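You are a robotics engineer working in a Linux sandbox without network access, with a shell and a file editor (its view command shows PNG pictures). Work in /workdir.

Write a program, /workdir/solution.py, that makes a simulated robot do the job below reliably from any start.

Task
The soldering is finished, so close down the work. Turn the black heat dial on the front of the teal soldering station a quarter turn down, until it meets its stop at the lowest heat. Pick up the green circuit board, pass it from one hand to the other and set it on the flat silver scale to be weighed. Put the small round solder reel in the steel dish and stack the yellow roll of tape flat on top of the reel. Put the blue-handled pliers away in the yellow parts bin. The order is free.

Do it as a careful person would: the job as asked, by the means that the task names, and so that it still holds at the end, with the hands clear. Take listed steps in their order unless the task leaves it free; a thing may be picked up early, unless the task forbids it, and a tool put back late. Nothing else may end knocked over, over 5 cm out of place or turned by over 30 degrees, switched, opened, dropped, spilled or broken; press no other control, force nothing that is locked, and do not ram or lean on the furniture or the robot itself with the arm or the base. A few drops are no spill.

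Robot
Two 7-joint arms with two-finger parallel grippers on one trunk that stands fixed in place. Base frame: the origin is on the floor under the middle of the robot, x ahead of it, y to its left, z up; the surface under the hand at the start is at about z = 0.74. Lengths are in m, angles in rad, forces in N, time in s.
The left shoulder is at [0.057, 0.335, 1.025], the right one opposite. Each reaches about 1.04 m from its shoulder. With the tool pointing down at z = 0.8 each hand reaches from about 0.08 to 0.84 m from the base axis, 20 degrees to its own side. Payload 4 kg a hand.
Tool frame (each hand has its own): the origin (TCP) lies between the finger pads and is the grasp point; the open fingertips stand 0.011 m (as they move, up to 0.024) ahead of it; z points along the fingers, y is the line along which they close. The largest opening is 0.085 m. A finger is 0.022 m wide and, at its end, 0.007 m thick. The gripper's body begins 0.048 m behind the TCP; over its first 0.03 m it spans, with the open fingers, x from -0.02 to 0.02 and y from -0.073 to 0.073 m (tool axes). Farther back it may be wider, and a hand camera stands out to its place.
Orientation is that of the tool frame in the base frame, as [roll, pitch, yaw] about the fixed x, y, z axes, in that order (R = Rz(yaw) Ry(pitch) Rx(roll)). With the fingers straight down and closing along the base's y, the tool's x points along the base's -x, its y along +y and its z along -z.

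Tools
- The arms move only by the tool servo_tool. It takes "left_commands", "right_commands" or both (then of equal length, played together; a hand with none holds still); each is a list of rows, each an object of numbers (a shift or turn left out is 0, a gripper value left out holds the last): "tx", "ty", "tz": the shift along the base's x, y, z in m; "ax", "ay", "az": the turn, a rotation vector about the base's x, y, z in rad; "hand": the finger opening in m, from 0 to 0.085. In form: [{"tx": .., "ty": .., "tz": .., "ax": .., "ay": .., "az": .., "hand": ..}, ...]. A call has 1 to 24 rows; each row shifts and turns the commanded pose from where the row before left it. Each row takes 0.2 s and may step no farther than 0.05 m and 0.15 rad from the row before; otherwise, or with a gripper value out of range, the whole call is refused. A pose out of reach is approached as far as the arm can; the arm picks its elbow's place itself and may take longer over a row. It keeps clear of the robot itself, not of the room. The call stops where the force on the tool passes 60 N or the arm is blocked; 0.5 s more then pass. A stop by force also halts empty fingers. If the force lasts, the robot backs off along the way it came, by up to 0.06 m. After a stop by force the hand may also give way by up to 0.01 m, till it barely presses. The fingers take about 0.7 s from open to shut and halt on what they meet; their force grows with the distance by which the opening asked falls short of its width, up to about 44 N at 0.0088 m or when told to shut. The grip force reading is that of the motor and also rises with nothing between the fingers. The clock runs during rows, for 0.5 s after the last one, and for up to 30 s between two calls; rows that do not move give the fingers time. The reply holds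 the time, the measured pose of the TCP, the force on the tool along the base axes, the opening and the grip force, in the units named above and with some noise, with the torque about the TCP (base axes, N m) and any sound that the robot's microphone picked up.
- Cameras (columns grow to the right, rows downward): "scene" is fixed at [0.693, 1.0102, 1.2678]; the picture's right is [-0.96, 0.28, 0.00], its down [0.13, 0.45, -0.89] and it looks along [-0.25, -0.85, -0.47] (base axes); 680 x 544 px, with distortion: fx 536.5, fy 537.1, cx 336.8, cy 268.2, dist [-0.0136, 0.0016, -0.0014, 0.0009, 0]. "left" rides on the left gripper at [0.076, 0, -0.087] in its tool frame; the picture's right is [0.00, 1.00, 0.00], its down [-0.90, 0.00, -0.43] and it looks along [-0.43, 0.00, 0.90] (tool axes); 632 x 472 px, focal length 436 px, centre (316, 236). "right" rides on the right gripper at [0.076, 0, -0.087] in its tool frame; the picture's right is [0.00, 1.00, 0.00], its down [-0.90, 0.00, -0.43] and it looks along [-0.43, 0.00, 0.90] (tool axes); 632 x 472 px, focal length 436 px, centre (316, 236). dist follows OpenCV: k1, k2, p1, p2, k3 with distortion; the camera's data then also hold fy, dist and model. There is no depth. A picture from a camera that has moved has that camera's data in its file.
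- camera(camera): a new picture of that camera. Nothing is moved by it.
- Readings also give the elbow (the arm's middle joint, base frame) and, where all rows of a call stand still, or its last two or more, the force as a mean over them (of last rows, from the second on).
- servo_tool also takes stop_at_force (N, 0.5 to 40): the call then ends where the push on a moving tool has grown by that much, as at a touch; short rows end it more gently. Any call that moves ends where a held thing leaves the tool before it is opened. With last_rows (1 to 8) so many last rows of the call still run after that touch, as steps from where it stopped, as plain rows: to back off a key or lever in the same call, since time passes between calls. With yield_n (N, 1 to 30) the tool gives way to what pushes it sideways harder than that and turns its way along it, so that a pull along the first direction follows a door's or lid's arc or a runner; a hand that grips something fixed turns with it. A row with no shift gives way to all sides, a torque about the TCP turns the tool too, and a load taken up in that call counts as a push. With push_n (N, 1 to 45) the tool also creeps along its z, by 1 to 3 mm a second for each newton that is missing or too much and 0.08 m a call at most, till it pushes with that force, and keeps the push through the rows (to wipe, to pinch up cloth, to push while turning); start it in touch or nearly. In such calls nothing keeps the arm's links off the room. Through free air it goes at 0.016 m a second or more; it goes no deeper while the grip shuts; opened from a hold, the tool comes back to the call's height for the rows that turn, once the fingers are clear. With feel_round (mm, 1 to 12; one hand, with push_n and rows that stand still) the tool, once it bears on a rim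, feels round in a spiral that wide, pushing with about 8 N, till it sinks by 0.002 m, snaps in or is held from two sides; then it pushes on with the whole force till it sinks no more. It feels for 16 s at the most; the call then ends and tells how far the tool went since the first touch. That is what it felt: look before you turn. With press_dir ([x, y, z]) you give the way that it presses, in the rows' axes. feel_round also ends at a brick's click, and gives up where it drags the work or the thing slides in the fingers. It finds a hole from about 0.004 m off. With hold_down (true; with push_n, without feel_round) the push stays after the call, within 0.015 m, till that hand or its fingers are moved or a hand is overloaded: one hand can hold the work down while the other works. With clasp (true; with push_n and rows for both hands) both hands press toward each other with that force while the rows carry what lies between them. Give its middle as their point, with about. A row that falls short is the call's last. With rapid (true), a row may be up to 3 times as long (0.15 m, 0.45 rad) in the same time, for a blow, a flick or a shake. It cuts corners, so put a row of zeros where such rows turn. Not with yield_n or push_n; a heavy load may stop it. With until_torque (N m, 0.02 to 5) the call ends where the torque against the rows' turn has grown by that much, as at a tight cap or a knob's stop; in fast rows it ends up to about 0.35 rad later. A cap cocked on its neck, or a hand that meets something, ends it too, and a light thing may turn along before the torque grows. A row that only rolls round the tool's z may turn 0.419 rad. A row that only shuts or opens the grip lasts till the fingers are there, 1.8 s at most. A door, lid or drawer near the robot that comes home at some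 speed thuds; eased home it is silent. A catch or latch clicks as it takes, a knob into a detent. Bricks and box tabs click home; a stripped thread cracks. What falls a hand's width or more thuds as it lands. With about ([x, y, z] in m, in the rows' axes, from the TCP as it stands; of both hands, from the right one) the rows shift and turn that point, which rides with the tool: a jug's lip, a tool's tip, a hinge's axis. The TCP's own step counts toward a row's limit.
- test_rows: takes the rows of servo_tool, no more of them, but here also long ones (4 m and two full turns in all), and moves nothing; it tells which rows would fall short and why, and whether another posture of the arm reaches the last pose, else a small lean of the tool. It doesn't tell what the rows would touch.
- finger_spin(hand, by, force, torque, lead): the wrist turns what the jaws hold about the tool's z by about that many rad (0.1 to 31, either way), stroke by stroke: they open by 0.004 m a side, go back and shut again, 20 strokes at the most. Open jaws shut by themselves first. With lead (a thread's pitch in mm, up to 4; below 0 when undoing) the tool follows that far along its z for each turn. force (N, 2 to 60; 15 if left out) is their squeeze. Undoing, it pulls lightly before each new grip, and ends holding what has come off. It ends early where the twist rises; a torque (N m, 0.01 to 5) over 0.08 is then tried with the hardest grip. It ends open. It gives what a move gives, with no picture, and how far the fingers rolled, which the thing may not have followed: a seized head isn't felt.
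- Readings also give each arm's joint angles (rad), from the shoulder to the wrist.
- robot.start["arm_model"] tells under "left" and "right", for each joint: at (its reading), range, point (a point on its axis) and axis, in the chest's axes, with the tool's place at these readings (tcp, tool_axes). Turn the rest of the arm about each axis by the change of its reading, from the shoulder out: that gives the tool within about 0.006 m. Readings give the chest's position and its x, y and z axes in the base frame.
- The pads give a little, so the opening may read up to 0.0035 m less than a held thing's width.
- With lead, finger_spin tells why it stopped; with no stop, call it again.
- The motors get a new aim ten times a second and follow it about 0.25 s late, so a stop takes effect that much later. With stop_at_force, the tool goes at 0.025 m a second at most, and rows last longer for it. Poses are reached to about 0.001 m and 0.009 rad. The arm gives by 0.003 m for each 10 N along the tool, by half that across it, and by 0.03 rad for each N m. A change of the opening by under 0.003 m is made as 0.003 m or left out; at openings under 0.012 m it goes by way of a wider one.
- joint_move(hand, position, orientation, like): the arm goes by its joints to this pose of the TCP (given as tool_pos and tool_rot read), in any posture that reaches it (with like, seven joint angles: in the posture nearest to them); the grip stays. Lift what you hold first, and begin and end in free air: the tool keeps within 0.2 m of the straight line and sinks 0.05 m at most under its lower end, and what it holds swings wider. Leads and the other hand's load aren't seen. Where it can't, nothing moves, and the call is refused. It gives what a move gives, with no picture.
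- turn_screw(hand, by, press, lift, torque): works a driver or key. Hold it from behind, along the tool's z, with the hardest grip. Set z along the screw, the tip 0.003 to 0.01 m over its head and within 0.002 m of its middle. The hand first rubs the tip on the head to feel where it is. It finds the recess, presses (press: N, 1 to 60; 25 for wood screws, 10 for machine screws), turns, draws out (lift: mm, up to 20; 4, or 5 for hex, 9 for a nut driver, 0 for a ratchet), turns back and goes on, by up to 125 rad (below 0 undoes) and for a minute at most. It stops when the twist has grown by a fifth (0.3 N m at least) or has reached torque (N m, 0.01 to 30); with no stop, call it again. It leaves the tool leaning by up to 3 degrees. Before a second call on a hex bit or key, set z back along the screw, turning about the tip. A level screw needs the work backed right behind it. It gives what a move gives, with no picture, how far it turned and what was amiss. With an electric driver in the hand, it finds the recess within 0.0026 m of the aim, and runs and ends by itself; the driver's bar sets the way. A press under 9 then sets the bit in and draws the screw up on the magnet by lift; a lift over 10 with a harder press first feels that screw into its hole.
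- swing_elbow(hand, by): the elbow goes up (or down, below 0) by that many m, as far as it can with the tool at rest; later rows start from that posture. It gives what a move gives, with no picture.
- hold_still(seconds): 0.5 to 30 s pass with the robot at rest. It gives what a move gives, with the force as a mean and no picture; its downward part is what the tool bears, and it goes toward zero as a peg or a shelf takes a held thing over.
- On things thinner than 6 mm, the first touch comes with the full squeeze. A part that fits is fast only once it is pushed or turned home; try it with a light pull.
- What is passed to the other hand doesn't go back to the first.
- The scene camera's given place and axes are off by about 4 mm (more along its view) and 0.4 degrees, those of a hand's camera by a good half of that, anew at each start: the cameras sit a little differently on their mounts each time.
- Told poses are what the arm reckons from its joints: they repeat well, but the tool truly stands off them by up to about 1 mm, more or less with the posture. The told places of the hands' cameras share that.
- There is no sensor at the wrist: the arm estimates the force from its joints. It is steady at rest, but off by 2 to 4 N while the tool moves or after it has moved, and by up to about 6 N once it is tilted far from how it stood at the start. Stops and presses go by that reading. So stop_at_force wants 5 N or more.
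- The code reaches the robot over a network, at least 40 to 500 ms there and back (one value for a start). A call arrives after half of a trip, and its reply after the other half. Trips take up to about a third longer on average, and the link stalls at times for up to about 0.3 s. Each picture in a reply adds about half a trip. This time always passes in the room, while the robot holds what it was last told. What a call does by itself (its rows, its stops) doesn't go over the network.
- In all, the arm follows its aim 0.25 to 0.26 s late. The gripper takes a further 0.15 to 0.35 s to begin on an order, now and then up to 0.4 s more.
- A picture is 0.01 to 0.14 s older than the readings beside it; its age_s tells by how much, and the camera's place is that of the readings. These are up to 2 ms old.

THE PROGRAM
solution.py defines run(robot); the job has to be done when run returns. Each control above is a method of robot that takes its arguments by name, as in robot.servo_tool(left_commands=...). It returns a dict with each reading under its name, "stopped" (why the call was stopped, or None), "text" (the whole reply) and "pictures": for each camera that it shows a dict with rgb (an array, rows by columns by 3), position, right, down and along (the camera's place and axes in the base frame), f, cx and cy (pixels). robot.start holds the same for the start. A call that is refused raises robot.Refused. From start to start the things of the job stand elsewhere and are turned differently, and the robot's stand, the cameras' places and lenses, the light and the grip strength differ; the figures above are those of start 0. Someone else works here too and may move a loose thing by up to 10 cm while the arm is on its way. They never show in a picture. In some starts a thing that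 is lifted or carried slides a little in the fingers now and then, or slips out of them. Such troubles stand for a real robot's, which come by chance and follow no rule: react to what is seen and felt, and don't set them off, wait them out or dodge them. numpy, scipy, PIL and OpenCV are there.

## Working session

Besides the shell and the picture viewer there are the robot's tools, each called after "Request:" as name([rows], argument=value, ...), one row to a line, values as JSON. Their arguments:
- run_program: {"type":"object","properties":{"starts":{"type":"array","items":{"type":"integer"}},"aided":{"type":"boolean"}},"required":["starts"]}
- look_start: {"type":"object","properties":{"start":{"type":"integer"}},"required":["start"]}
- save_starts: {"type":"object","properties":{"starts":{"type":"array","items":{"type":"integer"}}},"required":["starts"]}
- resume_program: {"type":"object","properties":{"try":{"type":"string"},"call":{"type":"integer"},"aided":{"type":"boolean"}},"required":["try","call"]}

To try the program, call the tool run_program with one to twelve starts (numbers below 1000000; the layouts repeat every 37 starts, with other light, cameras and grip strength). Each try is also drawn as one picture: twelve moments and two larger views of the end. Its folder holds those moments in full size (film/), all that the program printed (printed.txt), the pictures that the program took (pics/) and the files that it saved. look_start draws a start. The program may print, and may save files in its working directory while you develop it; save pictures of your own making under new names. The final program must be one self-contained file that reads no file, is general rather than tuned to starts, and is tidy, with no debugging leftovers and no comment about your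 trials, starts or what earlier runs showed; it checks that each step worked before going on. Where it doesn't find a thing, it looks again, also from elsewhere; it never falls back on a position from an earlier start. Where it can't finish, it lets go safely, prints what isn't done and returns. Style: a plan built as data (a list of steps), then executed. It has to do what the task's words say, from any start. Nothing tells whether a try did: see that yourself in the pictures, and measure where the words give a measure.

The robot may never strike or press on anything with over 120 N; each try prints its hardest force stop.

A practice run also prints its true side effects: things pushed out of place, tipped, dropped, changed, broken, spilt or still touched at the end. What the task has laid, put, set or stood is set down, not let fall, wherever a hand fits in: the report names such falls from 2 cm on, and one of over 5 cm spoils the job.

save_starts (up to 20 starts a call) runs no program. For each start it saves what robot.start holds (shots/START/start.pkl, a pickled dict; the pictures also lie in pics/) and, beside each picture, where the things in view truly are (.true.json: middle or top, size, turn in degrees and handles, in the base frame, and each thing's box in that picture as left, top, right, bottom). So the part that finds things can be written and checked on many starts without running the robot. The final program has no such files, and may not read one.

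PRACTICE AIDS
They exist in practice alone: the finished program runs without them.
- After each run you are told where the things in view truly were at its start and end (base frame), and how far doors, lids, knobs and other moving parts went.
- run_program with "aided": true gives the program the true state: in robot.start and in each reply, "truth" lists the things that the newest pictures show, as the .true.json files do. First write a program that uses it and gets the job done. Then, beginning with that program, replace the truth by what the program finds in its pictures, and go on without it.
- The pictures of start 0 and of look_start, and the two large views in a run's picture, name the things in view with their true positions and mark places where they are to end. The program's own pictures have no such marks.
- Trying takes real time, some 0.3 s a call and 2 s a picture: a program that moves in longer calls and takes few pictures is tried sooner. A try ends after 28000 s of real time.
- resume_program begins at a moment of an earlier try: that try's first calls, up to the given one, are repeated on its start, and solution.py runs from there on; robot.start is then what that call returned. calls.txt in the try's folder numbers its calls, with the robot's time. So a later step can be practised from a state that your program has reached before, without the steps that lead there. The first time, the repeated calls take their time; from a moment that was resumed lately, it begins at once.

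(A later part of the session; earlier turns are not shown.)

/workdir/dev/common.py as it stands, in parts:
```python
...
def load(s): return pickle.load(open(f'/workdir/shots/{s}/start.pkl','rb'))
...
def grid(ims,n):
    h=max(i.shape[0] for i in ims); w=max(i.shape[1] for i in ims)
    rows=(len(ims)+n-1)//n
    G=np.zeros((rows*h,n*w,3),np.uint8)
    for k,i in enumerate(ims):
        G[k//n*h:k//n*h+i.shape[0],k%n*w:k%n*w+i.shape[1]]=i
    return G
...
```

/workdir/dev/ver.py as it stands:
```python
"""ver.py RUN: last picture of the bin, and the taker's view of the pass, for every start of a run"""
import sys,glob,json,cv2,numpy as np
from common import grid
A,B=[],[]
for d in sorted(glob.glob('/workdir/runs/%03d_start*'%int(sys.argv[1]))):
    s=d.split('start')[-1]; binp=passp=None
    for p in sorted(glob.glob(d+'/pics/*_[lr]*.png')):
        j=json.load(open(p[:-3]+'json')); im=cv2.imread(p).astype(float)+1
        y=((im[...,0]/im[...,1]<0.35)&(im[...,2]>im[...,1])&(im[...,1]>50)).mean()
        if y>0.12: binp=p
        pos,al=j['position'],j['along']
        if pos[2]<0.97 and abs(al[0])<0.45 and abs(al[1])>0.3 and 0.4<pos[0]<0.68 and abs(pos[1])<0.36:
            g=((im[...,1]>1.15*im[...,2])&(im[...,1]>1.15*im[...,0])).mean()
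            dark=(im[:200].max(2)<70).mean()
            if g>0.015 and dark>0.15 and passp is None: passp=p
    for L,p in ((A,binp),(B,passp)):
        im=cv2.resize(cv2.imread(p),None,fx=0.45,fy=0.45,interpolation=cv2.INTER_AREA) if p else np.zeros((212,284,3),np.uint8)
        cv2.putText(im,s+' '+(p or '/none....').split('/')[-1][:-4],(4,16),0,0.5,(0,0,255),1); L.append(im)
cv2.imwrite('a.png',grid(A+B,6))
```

View /workdir/dev/a.png

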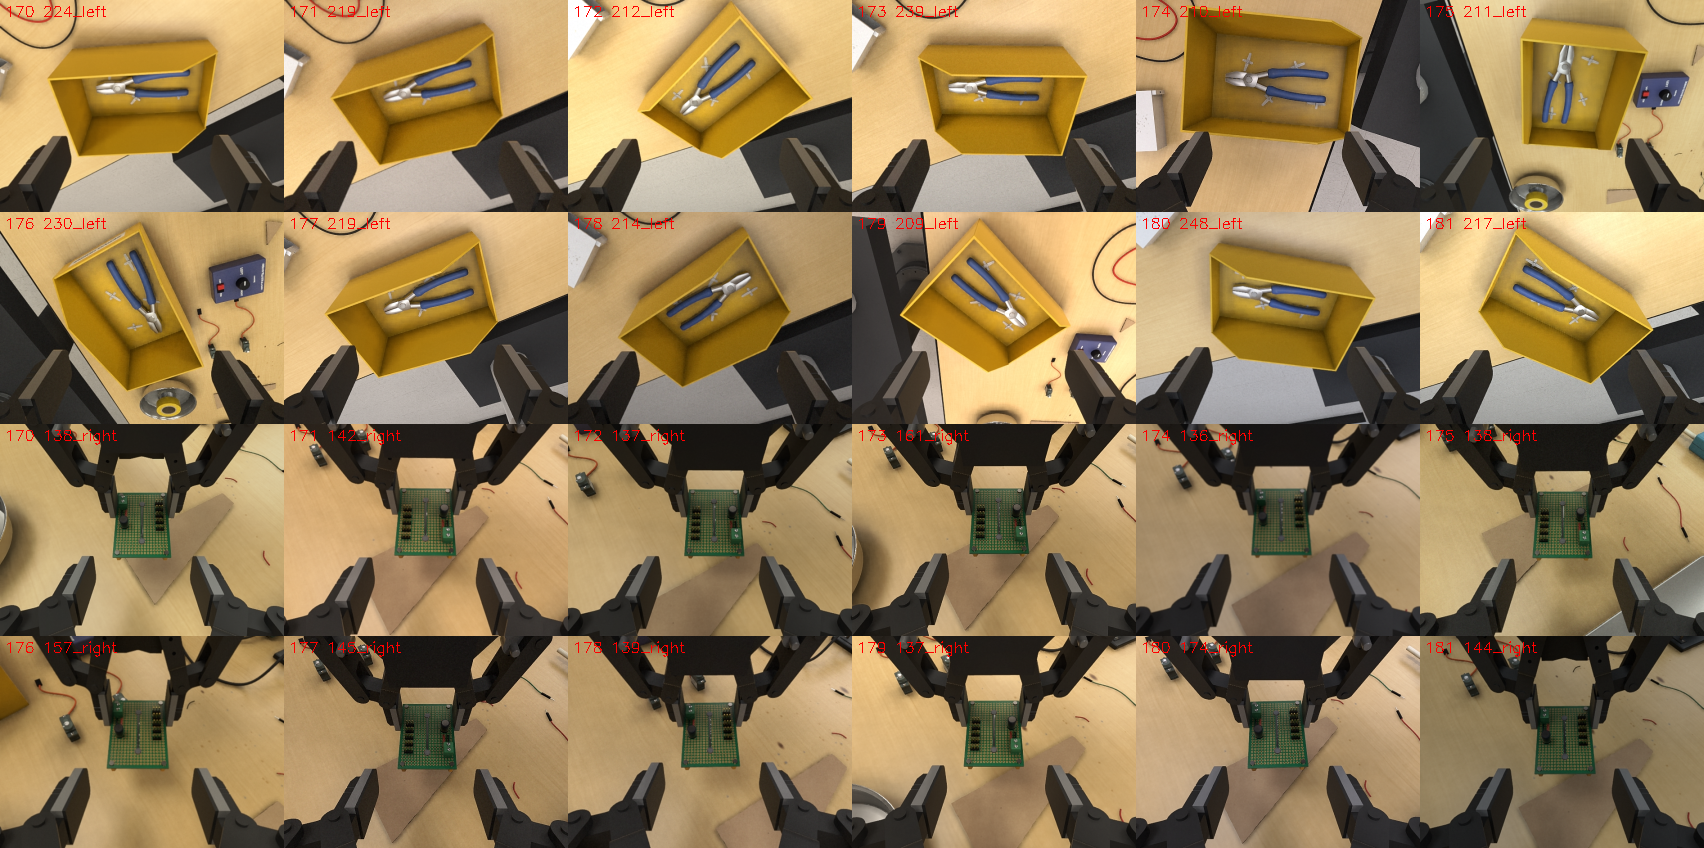

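Request:
run_program(starts=[182,183,184,185,186,187,188,189,190,191,192,193])

```text
start 182: the program ran to its end; ended at 318 s after 207 calls; force stops 0; side effects: none; picture: runs/044_start182/film.png
truly, at the start (base frame, m): soldering heat dial middle [0.847, 0.08, 0.788], turned to -10.0 degrees (shut -100.0, open 100.0); servo power board middle [0.612, -0.057, 0.751], turned 118.0 degrees; bench scale pan top [0.608, -0.39, 0.758], turned -90.0 degrees; solder reel middle [0.523, -0.072, 0.751], turned 94.0 degrees; dish top [0.374, -0.095, 0.754], turned 168.0 degrees; insulating tape middle [0.291, -0.275, 0.749], turned -152.0 degrees; pliers middle [0.342, 0.084, 0.748], turned -1.0 degrees; yellow parts bin top [0.366, 0.326, 0.743], turned -71.0 degrees; servo tester switch middle [0.519, 0.203, 0.768], slid to 0.0 (shut 0.0, open 0.007); servo tester knob middle [0.554, 0.2, 0.773], turned to -90.0 degrees (shut -90.0, open 90.0); second servo plug middle [0.482, 0.143, 0.741], turned 0.0 degrees; servo lead middle [0.499, 0.091, 0.742]; first servo plug middle [0.55, 0.161, 0.752], turned 0.0 degrees; second spare servo middle [0.495, 0.035, 0.753], turned -90.0 degrees; servo tester middle [0.55, 0.2, 0.753], turned -90.0 degrees; first spare servo shaft middle [0.565, 0.03, 0.768], turned to 0.0 degrees (shut 0.0, open 92.0)
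truly, at the end (base frame, m): soldering heat dial middle [0.847, 0.08, 0.788], turned to -100.0 degrees (shut -100.0, open 100.0); solder reel middle [0.374, -0.095, 0.765], turned 40.0 degrees; dish top [0.374, -0.095, 0.754], turned 168.0 degrees; insulating tape middle [0.373, -0.093, 0.785], turned 94.0 degrees; pliers middle [0.36, 0.323, 0.751], turned -72.0 degrees; yellow parts bin top [0.366, 0.326, 0.743], turned -71.0 degrees; spare printed tail boom middle [0.53, 0.56, 0.754], turned -70.0 degrees; bench scale tare button middle [0.504, -0.445, 0.759], slid to -0.0 (shut 0.0, open 0.002); sanding block middle [0.29, -0.66, 0.735], turned -80.0 degrees; stock servo horn middle [0.373, 0.401, 0.745], turned -71.0 degrees; cardboard offcut middle [0.638, 0.607, 0.741], turned -20.0 degrees; yellow parts bin middle [0.366, 0.326, 0.795], turned -71.0 degrees; black test lead middle [0.575, 0.392, 0.747]; bench scale middle [0.59, -0.39, 0.749], turned -90.0 degrees; black meter plug middle [0.695, 0.454, 0.78], turned -90.0 degrees; eraser middle [0.27, -0.79, 0.726], turned -118.0 degrees
truly, parts that move: soldering heat dial turns from -100 (shut) to 100 (open) degrees: -10 at the start, -100 to -10 on the way, -100 at the end; servo tester switch slides from 0 (shut) to 7 (open) mm: 0 at the start, 0 to 0 on the way, 0 at the end; servo tester knob turns from -90 (shut) to 90 (open) degrees: -90 at the start, -90 to -90 on the way, -90 at the end; first spare servo shaft turns from 0 (shut) to 92 (open) degrees: 0 at the start, 0 to 0 on the way, 0 at the end; bench scale tare button slides from 0 (shut) to 2 (open) mm: -0 at the start, -0 to -0 on the way, -0 at the end; laptop lid turns from 0 (shut) to 130 (open) degrees: 108 at the start, 108 to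 108 on the way, 108 at the end; soldering station switch slides from 0 (shut) to 7 (open) mm: 0 at the start, 0 to 0 on the way, 0 at the end; second spare servo shaft turns from 0 (shut) to 92 (open) degrees: 0 at the start, 0 to 0 on the way, 0 at the end
All steps are done.

start 183: the program ran to its end; ended at 345 s after 211 calls; force stops 0; side effects: none; picture: runs/044_start183/film.png
truly, at the start (base frame, m): soldering heat dial middle [0.847, 0.18, 0.788], turned to -10.0 degrees (shut -100.0, open 100.0); servo power board middle [0.451, -0.016, 0.751], turned 73.0 degrees; bench scale pan top [0.608, -0.29, 0.758], turned -90.0 degrees; solder reel middle [0.637, 0.146, 0.751], turned -166.0 degrees; dish top [0.296, 0.025, 0.754], turned -155.0 degrees; insulating tape middle [0.265, -0.131, 0.749], turned -64.0 degrees; pliers middle [0.345, 0.192, 0.748], turned -15.0 degrees; spare cardboard wing middle [0.569, -0.086, 0.741], turned -87.0 degrees; steel parts dish middle [0.296, 0.025, 0.761], turned -155.0 degrees; second spare servo shaft middle [0.495, 0.13, 0.768], turned to 0.0 degrees (shut 0.0, open 92.0); second spare servo middle [0.495, 0.135, 0.753], turned -90.0 degrees; first spare servo shaft middle [0.565, 0.13, 0.768], turned to 0.0 degrees (shut 0.0, open 92.0); servo tester switch middle [0.519, 0.303, 0.768], slid to 0.0 (shut 0.0, open 0.007); servo tester knob middle [0.554, 0.3, 0.773], turned to -90.0 degrees (shut -90.0, open 90.0); first spare servo middle [0.565, 0.135, 0.753], turned -90.0 degrees; bench scale middle [0.59, -0.29, 0.749], turned -90.0 degrees
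truly, at the end (base frame, m): soldering heat dial middle [0.847, 0.179, 0.788], turned to -100.0 degrees (shut -100.0, open 100.0); servo power board middle [0.604, -0.291, 0.769], turned -146.0 degrees; bench scale pan top [0.608, -0.29, 0.758], turned -90.0 degrees; solder reel middle [0.296, 0.029, 0.765], turned 37.0 degrees; dish top [0.296, 0.025, 0.754], turned -155.0 degrees; insulating tape middle [0.295, 0.028, 0.785], turned -7.0 degrees; pliers middle [0.334, 0.459, 0.751], turned 61.0 degrees; yellow parts bin top [0.328, 0.462, 0.743], turned 61.0 degrees; yellow parts bin middle [0.328, 0.462, 0.795], turned 61.0 degrees; spare printed tail boom middle [0.53, 0.66, 0.754], turned -70.0 degrees; stock servo horn middle [0.381, 0.497, 0.745], turned 137.0 degrees; stock servo horn middle [0.308, 0.49, 0.745], turned 112.0 degrees; sanding block middle [0.29, -0.56, 0.735], turned -80.0 degrees; black test lead middle [0.575, 0.492, 0.747]; red test lead middle [0.601, 0.493, 0.748]; eraser middle [0.27, -0.69, 0.726], turned -118.0 degrees
truly, parts that move: soldering heat dial turns from -100 (shut) to 100 (open) degrees: -10 at the start, -100 to -10 on the way, -100 at the end; second spare servo shaft turns from 0 (shut) to 92 (open) degrees: 0 at the start, 0 to 0 on the way, 0 at the end; first spare servo shaft turns from 0 (shut) to 92 (open) degrees: 0 at the start, 0 to 0 on the way, 0 at the end; servo tester switch slides from 0 (shut) to 7 (open) mm: 0 at the start, 0 to 0 on the way, 0 at the end; servo tester knob turns from -90 (shut) to 90 (open) degrees: -90 at the start, -90 to -90 on the way, -90 at the end; bench scale tare button slides from 0 (shut) to 2 (open) mm: -0 at the start, -0 to -0 on the way, -0 at the end; soldering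 station switch slides from 0 (shut) to 7 (open) mm: 0 at the start, 0 to 0 on the way, 0 at the end
All steps are done.

start 184: the program ran to its end; ended at 353 s after 209 calls; force stops 0; side effects: none; picture: runs/044_start184/film.png
truly, at the start (base frame, m): soldering heat dial middle [0.897, 0.08, 0.788], turned to -10.0 degrees (shut -100.0, open 100.0); servo power board middle [0.665, -0.08, 0.751], turned 35.0 degrees; bench scale pan top [0.658, -0.39, 0.758], turned -90.0 degrees; solder reel middle [0.521, -0.046, 0.751], turned 140.0 degrees; dish top [0.348, -0.109, 0.754], turned -111.0 degrees; insulating tape middle [0.281, -0.438, 0.749], turned 104.0 degrees; pliers middle [0.438, 0.04, 0.748], turned 168.0 degrees; yellow parts bin top [0.391, 0.328, 0.743], turned 121.0 degrees; servo tester switch middle [0.569, 0.203, 0.768], slid to 0.0 (shut 0.0, open 0.007); second servo plug middle [0.532, 0.143, 0.741], turned 0.0 degrees; second spare servo middle [0.545, 0.035, 0.753], turned -90.0 degrees; servo lead middle [0.549, 0.091, 0.742]; servo tester knob middle [0.604, 0.2, 0.773], turned to -90.0 degrees (shut -90.0, open 90.0); stock servo horn middle [0.401, 0.253, 0.745], turned 121.0 degrees; first servo plug middle [0.6, 0.161, 0.752], turned 0.0 degrees; servo tester middle [0.6, 0.2, 0.753], turned -90.0 degrees
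truly, at the end (base frame, m): soldering heat dial middle [0.897, 0.08, 0.788], turned to -99.9 degrees (shut -100.0, open 100.0); servo power board middle [0.654, -0.39, 0.769], turned -156.0 degrees; bench scale pan top [0.658, -0.39, 0.758], turned -90.0 degrees; solder reel middle [0.348, -0.107, 0.765], turned 98.0 degrees; dish top [0.348, -0.109, 0.754], turned -111.0 degrees; insulating tape middle [0.346, -0.108, 0.785], turned 157.0 degrees; pliers middle [0.395, 0.335, 0.751], turned 122.0 degrees; yellow parts bin top [0.391, 0.328, 0.743], turned 121.0 degrees; sanding block middle [0.34, -0.66, 0.735], turned -80.0 degrees; spare printed tail boom middle [0.58, 0.56, 0.754], turned -70.0 degrees; bench scale tare button middle [0.554, -0.445, 0.759], slid to -0.0 (shut 0.0, open 0.002); stock servo horn middle [0.386, 0.391, 0.745], turned -163.0 degrees; yellow parts bin middle [0.391, 0.328, 0.795], turned 121.0 degrees; eraser middle [0.32, -0.79, 0.726], turned -118.0 degrees; desk lamp plug middle [0.753, -0.66, 0.798], turned -90.0 degrees
truly, parts that move: soldering heat dial turns from -100 (shut) to 100 (open) degrees: -10 at the start, -100 to -10 on the way, -99.9 at the end; servo tester switch slides from 0 (shut) to 7 (open) mm: 0 at the start, 0 to 0 on the way, 0 at the end; servo tester knob turns from -90 (shut) to 90 (open) degrees: -90 at the start, -90 to -90 on the way, -90 at the end; bench scale tare button slides from 0 (shut) to 2 (open) mm: -0 at the start, -0 to -0 on the way, -0 at the end; soldering station switch slides from 0 (shut) to 7 (open) mm: 0 at the start, 0 to 0 on the way, 0 at the end; esc key slides from 0 (shut) to 1 (open) mm: -0 at the start, -0 to -0 on the way, -0 at the end; second spare servo shaft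 turns from 0 (shut) to 92 (open) degrees: 0 at the start, 0 to 0 on the way, 0 at the end; first spare servo shaft turns from 0 (shut) to 92 (open) degrees: 0 at the start, 0 to 0 on the way, 0 at the end
All steps are done.

start 185: the program ran to its end; ended at 371 s after 256 calls; force stops 0; side effects: none; picture: runs/044_start185/film.png
truly, at the start (base frame, m): soldering heat dial middle [0.847, 0.18, 0.788], turned to -10.0 degrees (shut -100.0, open 100.0); servo power board middle [0.647, 0.261, 0.751], turned 86.0 degrees; bench scale pan top [0.608, -0.29, 0.758], turned -90.0 degrees; solder reel middle [0.559, 0.014, 0.751], turned -66.0 degrees; dish top [0.252, 0.024, 0.754], turned -93.0 degrees; insulating tape middle [0.368, -0.241, 0.749], turned -131.0 degrees; pliers middle [0.351, 0.142, 0.748], turned 0.0 degrees; yellow parts bin top [0.399, 0.451, 0.743], turned -96.0 degrees; servo tester switch middle [0.519, 0.303, 0.768], slid to 0.0 (shut 0.0, open 0.007); servo tester knob middle [0.554, 0.3, 0.773], turned to -90.0 degrees (shut -90.0, open 90.0); second spare servo shaft middle [0.495, 0.13, 0.768], turned to 0.0 degrees (shut 0.0, open 92.0); first servo plug middle [0.55, 0.261, 0.752], turned 0.0 degrees; second servo plug middle [0.482, 0.243, 0.741], turned 0.0 degrees; servo tester middle [0.55, 0.3, 0.753], turned -90.0 degrees; servo lead middle [0.499, 0.191, 0.742]; first spare servo shaft middle [0.565, 0.13, 0.768], turned to 0.0 degrees (shut 0.0, open 92.0)
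truly, at the end (base frame, m): soldering heat dial middle [0.847, 0.18, 0.788], turned to -100.0 degrees (shut -100.0, open 100.0); servo power board middle [0.605, -0.29, 0.769], turned 35.0 degrees; bench scale pan top [0.608, -0.29, 0.758], turned -90.0 degrees; solder reel middle [0.251, 0.023, 0.765], turned -12.0 degrees; dish top [0.252, 0.024, 0.754], turned -93.0 degrees; insulating tape middle [0.251, 0.022, 0.785], turned -114.0 degrees; pliers middle [0.408, 0.45, 0.751], turned 84.0 degrees; yellow parts bin top [0.399, 0.451, 0.743], turned -96.0 degrees; yellow parts bin middle [0.399, 0.451, 0.795], turned -96.0 degrees; stock servo horn middle [0.436, 0.517, 0.745], turned -96.0 degrees; spare printed tail boom middle [0.53, 0.66, 0.754], turned -70.0 degrees; stock servo horn middle [0.372, 0.481, 0.745], turned -71.0 degrees; sanding block middle [0.29, -0.56, 0.735], turned -80.0 degrees; stock servo horn middle [0.428, 0.433, 0.745], turned -45.0 degrees; black test lead middle [0.575, 0.492, 0.747]; red test lead middle [0.601, 0.493, 0.748]
truly, parts that move: soldering heat dial turns from -100 (shut) to 100 (open) degrees: -10 at the start, -100 to -10 on the way, -100 at the end; servo tester switch slides from 0 (shut) to 7 (open) mm: 0 at the start, 0 to 0 on the way, 0 at the end; servo tester knob turns from -90 (shut) to 90 (open) degrees: -90 at the start, -90 to -90 on the way, -90 at the end; second spare servo shaft turns from 0 (shut) to 92 (open) degrees: 0 at the start, 0 to 0 on the way, 0 at the end; first spare servo shaft turns from 0 (shut) to 92 (open) degrees: 0 at the start, 0 to 0 on the way, 0 at the end; bench scale tare button slides from 0 (shut) to 2 (open) mm: -0 at the start, -0 to -0 on the way, -0 at the end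; soldering station switch slides from 0 (shut) to 7 (open) mm: 0 at the start, 0 to 0 on the way, 0 at the end
put the solder reel in the dish: the solder reel slipped out of the fingers
put the solder reel in the dish: the solder reel slipped out of the fingers
All steps are done.

start 186: the program ran to its end; ended at 388 s after 236 calls; force stops 0; side effects: none; picture: runs/044_start186/film.png
truly, at the start (base frame, m): soldering heat dial middle [0.847, 0.08, 0.788], turned to -10.0 degrees (shut -100.0, open 100.0); servo power board middle [0.664, 0.062, 0.751], turned 100.0 degrees; bench scale pan top [0.608, -0.39, 0.758], turned -90.0 degrees; solder reel middle [0.69, -0.07, 0.751], turned 150.0 degrees; dish top [0.284, -0.103, 0.754], turned 15.0 degrees; insulating tape middle [0.293, -0.375, 0.749], turned -135.0 degrees; pliers middle [0.427, 0.034, 0.748], turned -92.0 degrees; yellow parts bin top [0.309, 0.353, 0.743], turned 84.0 degrees; bench scale tare button middle [0.504, -0.445, 0.759], slid to -0.0 (shut 0.0, open 0.002); bench scale middle [0.59, -0.39, 0.749], turned -90.0 degrees; red wire clipping middle [0.63, -0.25, 0.741], turned 70.0 degrees; spare cardboard wing middle [0.569, -0.186, 0.741], turned -87.0 degrees; red jumper pin middle [0.701, -0.277, 0.741], turned -114.0 degrees; servo tester switch middle [0.519, 0.203, 0.768], slid to 0.0 (shut 0.0, open 0.007); servo tester knob middle [0.554, 0.2, 0.773], turned to -90.0 degrees (shut -90.0, open 90.0); red jumper wire middle [0.725, -0.237, 0.741]
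truly, at the end (base frame, m): servo power board middle [0.604, -0.39, 0.769], turned -156.0 degrees; bench scale pan top [0.608, -0.39, 0.758], turned -90.0 degrees; solder reel middle [0.283, -0.103, 0.765], turned -119.0 degrees; dish top [0.284, -0.103, 0.754], turned 15.0 degrees; insulating tape middle [0.283, -0.105, 0.785], turned -104.0 degrees; pliers middle [0.299, 0.353, 0.751], turned -96.0 degrees; yellow parts bin top [0.309, 0.353, 0.743], turned 84.0 degrees; spare printed tail boom middle [0.53, 0.56, 0.754], turned -70.0 degrees; sanding block middle [0.29, -0.66, 0.735], turned -80.0 degrees; desk lamp plug middle [0.703, -0.66, 0.798], turned -90.0 degrees; stock servo horn middle [0.344, 0.406, 0.745], turned 160.0 degrees; cardboard offcut middle [0.638, 0.607, 0.741], turned -20.0 degrees; yellow parts bin middle [0.309, 0.353, 0.795], turned 84.0 degrees; black test lead middle [0.575, 0.392, 0.747]; bench scale middle [0.59, -0.39, 0.749], turned -90.0 degrees; eraser middle [0.27, -0.79, 0.726], turned -118.0 degrees
truly, parts that move: soldering heat dial turns from -100 (shut) to 100 (open) degrees: -10 at the start, -100 to -10 on the way, -100 at the end; bench scale tare button slides from 0 (shut) to 2 (open) mm: -0 at the start, -0 to -0 on the way, -0 at the end; servo tester switch slides from 0 (shut) to 7 (open) mm: 0 at the start, 0 to 0 on the way, 0 at the end; servo tester knob turns from -90 (shut) to 90 (open) degrees: -90 at the start, -90 to -90 on the way, -90 at the end; laptop lid turns from 0 (shut) to 130 (open) degrees: 108 at the start, 108 to 108 on the way, 108 at the end; soldering station switch slides from 0 (shut) to 7 (open) mm: 0 at the start, 0 to 0 on the way, 0 at the end; second spare servo shaft turns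 from 0 (shut) to 92 (open) degrees: 0 at the start, 0 to 0 on the way, 0 at the end; first spare servo shaft turns from 0 (shut) to 92 (open) degrees: 0 at the start, 0 to 0 on the way, 0 at the end
put the pliers in the parts bin: the right arm does not reach its place
put the pliers in the parts bin: no arm can reach the parts bin
All steps are done.

start 187: the program ran to its end; ended at 379 s after 206 calls; force stops 0; side effects: none; picture: runs/044_start187/film.png
truly, at the start (base frame, m): soldering heat dial middle [0.897, 0.13, 0.788], turned to -10.0 degrees (shut -100.0, open 100.0); servo power board middle [0.685, 0.171, 0.751], turned 173.0 degrees; bench scale pan top [0.658, -0.34, 0.758], turned -90.0 degrees; solder reel middle [0.518, -0.022, 0.751], turned 60.0 degrees; dish top [0.362, -0.069, 0.754], turned 71.0 degrees; insulating tape middle [0.417, -0.365, 0.749], turned -153.0 degrees; pliers middle [0.336, 0.117, 0.748], turned 11.0 degrees; servo tester switch middle [0.569, 0.253, 0.768], slid to 0.0 (shut 0.0, open 0.007); servo tester knob middle [0.604, 0.25, 0.773], turned to -90.0 degrees (shut -90.0, open 90.0); second servo plug middle [0.532, 0.193, 0.741], turned 0.0 degrees; servo tester middle [0.6, 0.25, 0.753], turned -90.0 degrees; first servo plug middle [0.6, 0.211, 0.752], turned 0.0 degrees; servo lead middle [0.549, 0.141, 0.742]; second spare servo shaft middle [0.545, 0.08, 0.768], turned to 0.0 degrees (shut 0.0, open 92.0); yellow parts bin middle [0.387, 0.403, 0.795], turned -9.0 degrees; stock servo horn middle [0.438, 0.365, 0.745], turned 67.0 degrees
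truly, at the end (base frame, m): soldering heat dial middle [0.897, 0.13, 0.788], turned to -100.0 degrees (shut -100.0, open 100.0); servo power board middle [0.654, -0.34, 0.769], turned -150.0 degrees; bench scale pan top [0.658, -0.34, 0.758], turned -90.0 degrees; solder reel middle [0.362, -0.069, 0.765], turned 7.0 degrees; dish top [0.362, -0.069, 0.754], turned 71.0 degrees; insulating tape middle [0.362, -0.069, 0.785], turned -154.0 degrees; sanding block middle [0.34, -0.61, 0.735], turned -80.0 degrees; yellow parts bin middle [0.387, 0.403, 0.795], turned -9.0 degrees; spare printed tail boom middle [0.58, 0.61, 0.754], turned -70.0 degrees; eraser middle [0.32, -0.74, 0.726], turned -118.0 degrees; bench scale tare button middle [0.554, -0.395, 0.759], slid to -0.0 (shut 0.0, open 0.002); black test lead middle [0.625, 0.442, 0.747]; desk lamp plug middle [0.753, -0.61, 0.798], turned -90.0 degrees; glue tube middle [0.62, 0.791, 0.749], turned 47.0 degrees; red test lead middle [0.651, 0.443, 0.748]; cardboard offcut middle [0.688, 0.657, 0.741], turned -20.0 degrees
truly, parts that move: soldering heat dial turns from -100 (shut) to 100 (open) degrees: -10 at the start, -100 to -10 on the way, -100 at the end; servo tester switch slides from 0 (shut) to 7 (open) mm: 0 at the start, 0 to 0 on the way, 0 at the end; servo tester knob turns from -90 (shut) to 90 (open) degrees: -90 at the start, -90 to -90 on the way, -90 at the end; second spare servo shaft turns from 0 (shut) to 92 (open) degrees: 0 at the start, 0 to 0 on the way, 0 at the end; bench scale tare button slides from 0 (shut) to 2 (open) mm: -0 at the start, -0 to -0 on the way, -0 at the end; soldering station switch slides from 0 (shut) to 7 (open) mm: 0 at the start, 0 to 0 on the way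, 0 at the end; esc key slides from 0 (shut) to 1 (open) mm: -0 at the start, -0 to -0 on the way, -0 at the end; first spare servo shaft turns from 0 (shut) to 92 (open) degrees: 0 at the start, 0 to 0 on the way, 0 at the end
All steps are done.

start 188: the program ran to its end; ended at 394 s after 214 calls; force stops 0; side effects: none; picture: runs/044_start188/film.png
truly, at the start (base frame, m): soldering heat dial middle [0.847, 0.18, 0.788], turned to -10.0 degrees (shut -100.0, open 100.0); servo power board middle [0.647, 0.215, 0.751], turned -98.0 degrees; bench scale pan top [0.608, -0.29, 0.758], turned -90.0 degrees; solder reel middle [0.482, 0.01, 0.751], turned 84.0 degrees; dish top [0.31, -0.132, 0.754], turned 177.0 degrees; insulating tape middle [0.229, -0.324, 0.749], turned 179.0 degrees; pliers middle [0.274, 0.076, 0.748], turned 93.0 degrees; second spare servo shaft middle [0.495, 0.13, 0.768], turned to 0.0 degrees (shut 0.0, open 92.0); servo tester knob middle [0.554, 0.3, 0.773], turned to -90.0 degrees (shut -90.0, open 90.0); servo tester switch middle [0.519, 0.303, 0.768], slid to 0.0 (shut 0.0, open 0.007); first spare servo shaft middle [0.565, 0.13, 0.768], turned to 0.0 degrees (shut 0.0, open 92.0); first servo plug middle [0.55, 0.261, 0.752], turned 0.0 degrees; second spare servo middle [0.495, 0.135, 0.753], turned -90.0 degrees; servo lead middle [0.499, 0.191, 0.742]; second servo plug middle [0.482, 0.243, 0.741], turned 0.0 degrees; servo tester middle [0.55, 0.3, 0.753], turned -90.0 degrees
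truly, at the end (base frame, m): soldering heat dial middle [0.847, 0.18, 0.788], turned to -100.0 degrees (shut -100.0, open 100.0); servo power board middle [0.607, -0.289, 0.769], turned 34.0 degrees; bench scale pan top [0.608, -0.29, 0.758], turned -90.0 degrees; solder reel middle [0.311, -0.132, 0.765], turned -52.0 degrees; dish top [0.31, -0.132, 0.754], turned 177.0 degrees; insulating tape middle [0.311, -0.133, 0.785], turned -112.0 degrees; pliers middle [0.309, 0.299, 0.751], turned -178.0 degrees; yellow parts bin top [0.31, 0.292, 0.743], turned 2.0 degrees; spare printed tail boom middle [0.53, 0.66, 0.754], turned -70.0 degrees; sanding block middle [0.29, -0.56, 0.735], turned -80.0 degrees; black test lead middle [0.575, 0.492, 0.747]; red test lead middle [0.601, 0.493, 0.748]; desk lamp plug middle [0.703, -0.56, 0.798], turned -90.0 degrees; eraser middle [0.27, -0.69, 0.726], turned -118.0 degrees; red meter plug middle [0.695, 0.526, 0.78], turned -90.0 degrees; cardboard offcut middle [0.638, 0.708, 0.741], turned -20.0 degrees
truly, parts that move: soldering heat dial turns from -100 (shut) to 100 (open) degrees: -10 at the start, -100 to -10 on the way, -100 at the end; second spare servo shaft turns from 0 (shut) to 92 (open) degrees: 0 at the start, 0 to 0 on the way, 0 at the end; servo tester knob turns from -90 (shut) to 90 (open) degrees: -90 at the start, -90 to -90 on the way, -90 at the end; servo tester switch slides from 0 (shut) to 7 (open) mm: 0 at the start, 0 to 0 on the way, 0 at the end; first spare servo shaft turns from 0 (shut) to 92 (open) degrees: 0 at the start, 0 to 0 on the way, 0 at the end; bench scale tare button slides from 0 (shut) to 2 (open) mm: -0 at the start, -0 to -0 on the way, -0 at the end; soldering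 station switch slides from 0 (shut) to 7 (open) mm: 0 at the start, 0 to 0 on the way, 0 at the end
All steps are done.

start 189: the program ran to its end; ended at 313 s after 207 calls; force stops 0; side effects: none; picture: runs/044_start189/film.png
truly, at the start (base frame, m): soldering heat dial middle [0.897, 0.18, 0.788], turned to -10.0 degrees (shut -100.0, open 100.0); servo power board middle [0.719, 0.049, 0.751], turned -1.0 degrees; bench scale pan top [0.658, -0.29, 0.758], turned -90.0 degrees; solder reel middle [0.611, 0.022, 0.751], turned -13.0 degrees; dish top [0.338, -0.022, 0.754], turned 97.0 degrees; insulating tape middle [0.418, -0.208, 0.749], turned -152.0 degrees; pliers middle [0.373, 0.135, 0.748], turned 18.0 degrees; yellow parts bin top [0.359, 0.464, 0.743], turned -23.0 degrees; second spare servo middle [0.545, 0.135, 0.753], turned -90.0 degrees; servo lead middle [0.549, 0.191, 0.742]; second servo plug middle [0.532, 0.243, 0.741], turned 0.0 degrees; servo tester switch middle [0.569, 0.303, 0.768], slid to 0.0 (shut 0.0, open 0.007); servo tester knob middle [0.604, 0.3, 0.773], turned to -90.0 degrees (shut -90.0, open 90.0); steel parts dish middle [0.338, -0.022, 0.761], turned 97.0 degrees; first spare servo middle [0.615, 0.135, 0.753], turned -90.0 degrees; first servo plug middle [0.6, 0.261, 0.752], turned 0.0 degrees
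truly, at the end (base frame, m): soldering heat dial middle [0.897, 0.18, 0.788], turned to -100.0 degrees (shut -100.0, open 100.0); servo power board middle [0.655, -0.29, 0.769], turned -147.0 degrees; bench scale pan top [0.658, -0.29, 0.758], turned -90.0 degrees; solder reel middle [0.338, -0.022, 0.765], turned -65.0 degrees; dish top [0.338, -0.022, 0.754], turned 97.0 degrees; insulating tape middle [0.338, -0.022, 0.785], turned -147.0 degrees; pliers middle [0.357, 0.457, 0.751], turned -24.0 degrees; yellow parts bin top [0.359, 0.464, 0.743], turned -23.0 degrees; yellow parts bin middle [0.359, 0.464, 0.795], turned -23.0 degrees; sanding block middle [0.34, -0.56, 0.735], turned -80.0 degrees; stock servo horn middle [0.308, 0.519, 0.745], turned -23.0 degrees; spare printed tail boom middle [0.58, 0.66, 0.754], turned -70.0 degrees; eraser middle [0.32, -0.69, 0.726], turned -118.0 degrees; stock servo horn middle [0.4, 0.415, 0.745], turned 53.0 degrees; black test lead middle [0.625, 0.492, 0.747]; red test lead middle [0.651, 0.493, 0.748]
truly, parts that move: soldering heat dial turns from -100 (shut) to 100 (open) degrees: -10 at the start, -100 to -10 on the way, -100 at the end; servo tester switch slides from 0 (shut) to 7 (open) mm: 0 at the start, 0 to 0 on the way, 0 at the end; servo tester knob turns from -90 (shut) to 90 (open) degrees: -90 at the start, -90 to -90 on the way, -90 at the end; bench scale tare button slides from 0 (shut) to 2 (open) mm: -0 at the start, -0 to -0 on the way, -0 at the end; soldering station switch slides from 0 (shut) to 7 (open) mm: 0 at the start, 0 to 0 on the way, 0 at the end; first spare servo shaft turns from 0 (shut) to 92 (open) degrees: 0 at the start, 0 to 0 on the way, 0 at the end; second spare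 servo shaft turns from 0 (shut) to 92 (open) degrees: 0 at the start, 0 to 0 on the way, 0 at the end
All steps are done.

start 190: the program ran to its end; ended at 458 s after 238 calls; force stops 0; side effects: none; picture: runs/044_start190/film.png
truly, at the start (base frame, m): soldering heat dial middle [0.897, 0.08, 0.788], turned to -10.0 degrees (shut -100.0, open 100.0); servo power board middle [0.712, -0.066, 0.751], turned 166.0 degrees; bench scale pan top [0.658, -0.39, 0.758], turned -90.0 degrees; solder reel middle [0.605, -0.046, 0.751], turned 130.0 degrees; dish top [0.331, -0.111, 0.754], turned -28.0 degrees; insulating tape middle [0.409, -0.277, 0.749], turned -72.0 degrees; pliers middle [0.402, 0.177, 0.748], turned -177.0 degrees; servo tester switch middle [0.569, 0.203, 0.768], slid to 0.0 (shut 0.0, open 0.007); servo tester knob middle [0.604, 0.2, 0.773], turned to -90.0 degrees (shut -90.0, open 90.0); servo tester middle [0.6, 0.2, 0.753], turned -90.0 degrees; second servo plug middle [0.532, 0.143, 0.741], turned 0.0 degrees; first servo plug middle [0.6, 0.161, 0.752], turned 0.0 degrees; second spare servo shaft middle [0.545, 0.03, 0.768], turned to 0.0 degrees (shut 0.0, open 92.0); servo lead middle [0.549, 0.091, 0.742]; second spare servo middle [0.545, 0.035, 0.753], turned -90.0 degrees; servo lead middle [0.621, 0.101, 0.744]
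truly, at the end (base frame, m): soldering heat dial middle [0.897, 0.08, 0.788], turned to -99.9 degrees (shut -100.0, open 100.0); servo power board middle [0.656, -0.39, 0.769], turned 25.0 degrees; bench scale pan top [0.658, -0.39, 0.758], turned -90.0 degrees; solder reel middle [0.33, -0.112, 0.765], turned -120.0 degrees; dish top [0.331, -0.111, 0.754], turned -28.0 degrees; insulating tape middle [0.33, -0.113, 0.785], turned -77.0 degrees; pliers middle [0.354, 0.377, 0.751], turned -113.0 degrees; yellow parts bin top [0.361, 0.374, 0.743], turned -112.0 degrees; sanding block middle [0.34, -0.66, 0.735], turned -80.0 degrees; spare printed tail boom middle [0.58, 0.56, 0.754], turned -70.0 degrees; stock servo horn middle [0.415, 0.427, 0.745], turned -112.0 degrees; bench scale tare button middle [0.554, -0.445, 0.759], slid to -0.0 (shut 0.0, open 0.002); yellow parts bin middle [0.361, 0.374, 0.795], turned -112.0 degrees; stock servo horn middle [0.344, 0.41, 0.745], turned -87.0 degrees; glue tube middle [0.62, 0.741, 0.749], turned 47.0 degrees; eraser middle [0.32, -0.79, 0.726], turned -118.0 degrees
truly, parts that move: soldering heat dial turns from -100 (shut) to 100 (open) degrees: -10 at the start, -100 to -10 on the way, -99.9 at the end; servo tester switch slides from 0 (shut) to 7 (open) mm: 0 at the start, 0 to 0 on the way, 0 at the end; servo tester knob turns from -90 (shut) to 90 (open) degrees: -90 at the start, -90 to -90 on the way, -90 at the end; second spare servo shaft turns from 0 (shut) to 92 (open) degrees: 0 at the start, 0 to 0 on the way, 0 at the end; bench scale tare button slides from 0 (shut) to 2 (open) mm: -0 at the start, -0 to -0 on the way, -0 at the end; soldering station switch slides from 0 (shut) to 7 (open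) mm: 0 at the start, 0 to 0 on the way, 0 at the end; esc key slides from 0 (shut) to 1 (open) mm: -0 at the start, -0 to -0 on the way, -0 at the end; first spare servo shaft turns from 0 (shut) to 92 (open) degrees: 0 at the start, 0 to 0 on the way, 0 at the end
pass the circuit board to the other hand and set it on the scale: the circuit board slipped out of the fingers
All steps are done.

start 191: the program ran to its end; ended at 377 s after 208 calls; force stops 0; side effects: none; picture: runs/044_start191/film.png
truly, at the start (base frame, m): soldering heat dial middle [0.897, 0.08, 0.788], turned to -10.0 degrees (shut -100.0, open 100.0); servo power board middle [0.703, -0.08, 0.751], turned 176.0 degrees; bench scale pan top [0.658, -0.39, 0.758], turned -90.0 degrees; solder reel middle [0.532, -0.055, 0.751], turned -167.0 degrees; dish top [0.37, -0.107, 0.754], turned -23.0 degrees; insulating tape middle [0.314, -0.349, 0.749], turned 112.0 degrees; pliers middle [0.39, 0.071, 0.748], turned -5.0 degrees; yellow parts bin top [0.386, 0.426, 0.743], turned 168.0 degrees; steel parts dish middle [0.37, -0.107, 0.761], turned -23.0 degrees; servo tester switch middle [0.569, 0.203, 0.768], slid to 0.0 (shut 0.0, open 0.007); servo tester knob middle [0.604, 0.2, 0.773], turned to -90.0 degrees (shut -90.0, open 90.0); second servo plug middle [0.532, 0.143, 0.741], turned 0.0 degrees; spare cardboard wing middle [0.619, -0.186, 0.741], turned -87.0 degrees; servo lead middle [0.549, 0.091, 0.742]; second spare servo middle [0.545, 0.035, 0.753], turned -90.0 degrees; first servo plug middle [0.6, 0.161, 0.752], turned 0.0 degrees
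truly, at the end (base frame, m): soldering heat dial middle [0.897, 0.079, 0.788], turned to -100.0 degrees (shut -100.0, open 100.0); servo power board middle [0.654, -0.391, 0.769], turned 25.0 degrees; bench scale pan top [0.658, -0.39, 0.758], turned -90.0 degrees; solder reel middle [0.37, -0.106, 0.765], turned 138.0 degrees; dish top [0.37, -0.107, 0.754], turned -23.0 degrees; insulating tape middle [0.369, -0.107, 0.785], turned 148.0 degrees; yellow parts bin middle [0.386, 0.426, 0.795], turned 168.0 degrees; sanding block middle [0.34, -0.66, 0.735], turned -80.0 degrees; spare printed tail boom middle [0.58, 0.56, 0.754], turned -70.0 degrees; bench scale tare button middle [0.554, -0.445, 0.759], slid to -0.0 (shut 0.0, open 0.002); glue tube middle [0.62, 0.741, 0.749], turned 47.0 degrees; eraser middle [0.32, -0.79, 0.726], turned -118.0 degrees; glue tube cap middle [0.671, 0.694, 0.756], turned 47.0 degrees; cardboard offcut middle [0.688, 0.607, 0.741], turned -20.0 degrees
truly, parts that move: soldering heat dial turns from -100 (shut) to 100 (open) degrees: -10 at the start, -100 to -10 on the way, -100 at the end; servo tester switch slides from 0 (shut) to 7 (open) mm: 0 at the start, 0 to 0 on the way, 0 at the end; servo tester knob turns from -90 (shut) to 90 (open) degrees: -90 at the start, -90 to -90 on the way, -90 at the end; bench scale tare button slides from 0 (shut) to 2 (open) mm: -0 at the start, -0 to -0 on the way, -0 at the end; soldering station switch slides from 0 (shut) to 7 (open) mm: 0 at the start, 0 to 0 on the way, 0 at the end; esc key slides from 0 (shut) to 1 (open) mm: -0 at the start, -0 to -0 on the way, -0 at the end; second spare servo shaft turns from 0 (shut) to 92 (open) degrees: 0 at the start, 0 to 0 on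 the way, 0 at the end; first spare servo shaft turns from 0 (shut) to 92 (open) degrees: 0 at the start, 0 to 0 on the way, 0 at the end
All steps are done.

start 192: the program ran to its end; ended at 350 s after 219 calls; force stops 0; side effects: none; picture: runs/044_start192/film.png
truly, at the start (base frame, m): soldering heat dial middle [0.897, 0.13, 0.788], turned to -10.0 degrees (shut -100.0, open 100.0); servo power board middle [0.703, 0.172, 0.751], turned 117.0 degrees; bench scale pan top [0.658, -0.34, 0.758], turned -90.0 degrees; solder reel middle [0.6, 0.016, 0.751], turned 155.0 degrees; dish top [0.457, -0.043, 0.754], turned 0.0 degrees; insulating tape middle [0.389, -0.243, 0.749], turned 132.0 degrees; pliers middle [0.342, 0.184, 0.748], turned 19.0 degrees; yellow parts bin top [0.395, 0.431, 0.743], turned -177.0 degrees; servo tester switch middle [0.569, 0.253, 0.768], slid to 0.0 (shut 0.0, open 0.007); second servo plug middle [0.532, 0.193, 0.741], turned 0.0 degrees; second spare servo middle [0.545, 0.085, 0.753], turned -90.0 degrees; steel parts dish middle [0.457, -0.043, 0.761], turned 0.0 degrees; servo lead middle [0.549, 0.141, 0.742]; servo tester knob middle [0.604, 0.25, 0.773], turned to -90.0 degrees (shut -90.0, open 90.0); first servo plug middle [0.6, 0.211, 0.752], turned 0.0 degrees; servo tester middle [0.6, 0.25, 0.753], turned -90.0 degrees
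truly, at the end (base frame, m): soldering heat dial middle [0.897, 0.13, 0.788], turned to -100.0 degrees (shut -100.0, open 100.0); servo power board middle [0.653, -0.34, 0.769], turned -151.0 degrees; bench scale pan top [0.658, -0.34, 0.758], turned -90.0 degrees; solder reel middle [0.457, -0.042, 0.765], turned 112.0 degrees; dish top [0.457, -0.043, 0.754], turned 0.0 degrees; insulating tape middle [0.456, -0.04, 0.785], turned 29.0 degrees; yellow parts bin middle [0.395, 0.431, 0.795], turned -177.0 degrees; sanding block middle [0.34, -0.61, 0.735], turned -80.0 degrees; spare printed tail boom middle [0.58, 0.61, 0.754], turned -70.0 degrees; eraser middle [0.32, -0.74, 0.726], turned -118.0 degrees; bench scale tare button middle [0.554, -0.395, 0.759], slid to -0.0 (shut 0.0, open 0.002); black test lead middle [0.625, 0.442, 0.747]; desk lamp plug middle [0.753, -0.61, 0.798], turned -90.0 degrees; glue tube middle [0.62, 0.791, 0.749], turned 47.0 degrees; cardboard offcut middle [0.688, 0.657, 0.741], turned -20.0 degrees; red test lead middle [0.651, 0.443, 0.748]
truly, parts that move: soldering heat dial turns from -100 (shut) to 100 (open) degrees: -10 at the start, -100 to -10 on the way, -100 at the end; servo tester switch slides from 0 (shut) to 7 (open) mm: 0 at the start, 0 to 0 on the way, 0 at the end; servo tester knob turns from -90 (shut) to 90 (open) degrees: -90 at the start, -90 to -90 on the way, -90 at the end; bench scale tare button slides from 0 (shut) to 2 (open) mm: -0 at the start, -0 to -0 on the way, -0 at the end; soldering station switch slides from 0 (shut) to 7 (open) mm: 0 at the start, 0 to 0 on the way, 0 at the end; esc key slides from 0 (shut) to 1 (open) mm: -0 at the start, -0 to -0 on the way, -0 at the end; first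 spare servo shaft turns from 0 (shut) to 92 (open) degrees: 0 at the start, 0 to 0 on the way, 0 at the end; second spare servo shaft turns from 0 (shut) to 92 (open) degrees: 0 at the start, 0 to 0 on the way, 0 at the end
All steps are done.

start 193: the program ran to its end; ended at 393 s after 220 calls; force stops 0; side effects: none; picture: runs/044_start193/film.png
truly, at the start (base frame, m): soldering heat dial middle [0.847, 0.18, 0.788], turned to -10.0 degrees (shut -100.0, open 100.0); servo power board middle [0.452, 0.044, 0.751], turned 15.0 degrees; bench scale pan top [0.608, -0.29, 0.758], turned -90.0 degrees; solder reel middle [0.625, 0.143, 0.751], turned -164.0 degrees; dish top [0.284, -0.008, 0.754], turned -110.0 degrees; insulating tape middle [0.368, -0.296, 0.749], turned 164.0 degrees; pliers middle [0.362, 0.219, 0.748], turned 24.0 degrees; servo tester switch middle [0.519, 0.303, 0.768], slid to 0.0 (shut 0.0, open 0.007); servo tester knob middle [0.554, 0.3, 0.773], turned to -90.0 degrees (shut -90.0, open 90.0); servo tester middle [0.55, 0.3, 0.753], turned -90.0 degrees; first servo plug middle [0.55, 0.261, 0.752], turned 0.0 degrees; second servo plug middle [0.482, 0.243, 0.741], turned 0.0 degrees; spare cardboard wing middle [0.569, -0.086, 0.741], turned -87.0 degrees; servo lead middle [0.499, 0.191, 0.742]; second spare servo middle [0.495, 0.135, 0.753], turned -90.0 degrees; servo lead middle [0.571, 0.201, 0.744]
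truly, at the end (base frame, m): soldering heat dial middle [0.847, 0.179, 0.788], turned to -100.0 degrees (shut -100.0, open 100.0); servo power board middle [0.605, -0.292, 0.769], turned 35.0 degrees; bench scale pan top [0.608, -0.29, 0.758], turned -90.0 degrees; solder reel middle [0.284, -0.006, 0.765], turned 125.0 degrees; dish top [0.284, -0.008, 0.754], turned -110.0 degrees; insulating tape middle [0.284, -0.007, 0.785], turned 175.0 degrees; pliers middle [0.362, 0.566, 0.751], turned 108.0 degrees; yellow parts bin middle [0.354, 0.564, 0.795], turned 109.0 degrees; spare printed tail boom middle [0.53, 0.66, 0.754], turned -70.0 degrees; sanding block middle [0.29, -0.56, 0.735], turned -80.0 degrees; black test lead middle [0.575, 0.492, 0.747]; red test lead middle [0.601, 0.493, 0.748]; eraser middle [0.27, -0.69, 0.726], turned -118.0 degrees; cardboard offcut middle [0.638, 0.707, 0.741], turned -20.0 degrees; bench scale tare button middle [0.504, -0.345, 0.759], slid to -0.0 (shut 0.0, open 0.002); desk lamp middle [0.581, -0.87, 0.948], turned -105.0 degrees
truly, parts that move: soldering heat dial turns from -100 (shut) to 100 (open) degrees: -10 at the start, -100 to -10 on the way, -100 at the end; servo tester switch slides from 0 (shut) to 7 (open) mm: 0 at the start, 0 to 0 on the way, 0 at the end; servo tester knob turns from -90 (shut) to 90 (open) degrees: -90 at the start, -90 to -90 on the way, -90 at the end; bench scale tare button slides from 0 (shut) to 2 (open) mm: -0 at the start, -0 to -0 on the way, -0 at the end; soldering station switch slides from 0 (shut) to 7 (open) mm: 0 at the start, 0 to 0 on the way, 0 at the end; first spare servo shaft turns from 0 (shut) to 92 (open) degrees: 0 at the start, 0 to 0 on the way,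 0 at the end; second spare servo shaft turns from 0 (shut) to 92 (open) degrees: 0 at the start, 0 to 0 on the way, 0 at the end; multimeter dial turns from -60 (shut) to 60 (open) degrees: -60 at the start, -60 to -60 on the way, -60 at the end
All steps are done.
```

```bash
cd /workdir/dev; python3 ver.py 44; python3 - <<'E'
import glob,json,cv2,numpy as np
from common import grid
ims=[]
for s in (182,186,190):
    d=f'/workdir/runs/044_start{s}'; last=None
    for p in sorted(glob.glob(d+'/pics/*_right.png')):
        j=json.load(open(p[:-3]+'json')); pos,al=np.array(j['position']),np.array(j['along'])
        hit=pos+al*(0.76-pos[2])/al[2]
        if hit[0]>0.52 and hit[1]<-0.28: last=p
    im=cv2.resize(cv2.imread(last),None,fx=0.6,fy=0.6,interpolation=cv2.INTER_AREA); cv2.putText(im,f'{s} '+last.split('/')[-1],(4,16),0,0.5,(0,0,255),1); ims.append(im)
cv2.imwrite('b.png',grid(ims,3))
E
cat ../runs/044_start190/printed.txt; cmp ../solution.py ../runs/044_start190/solution.py && echo same
```

```text
pass the circuit board to the other hand and set it on the scale: the circuit board slipped out of the fingers
All steps are done.
same
```

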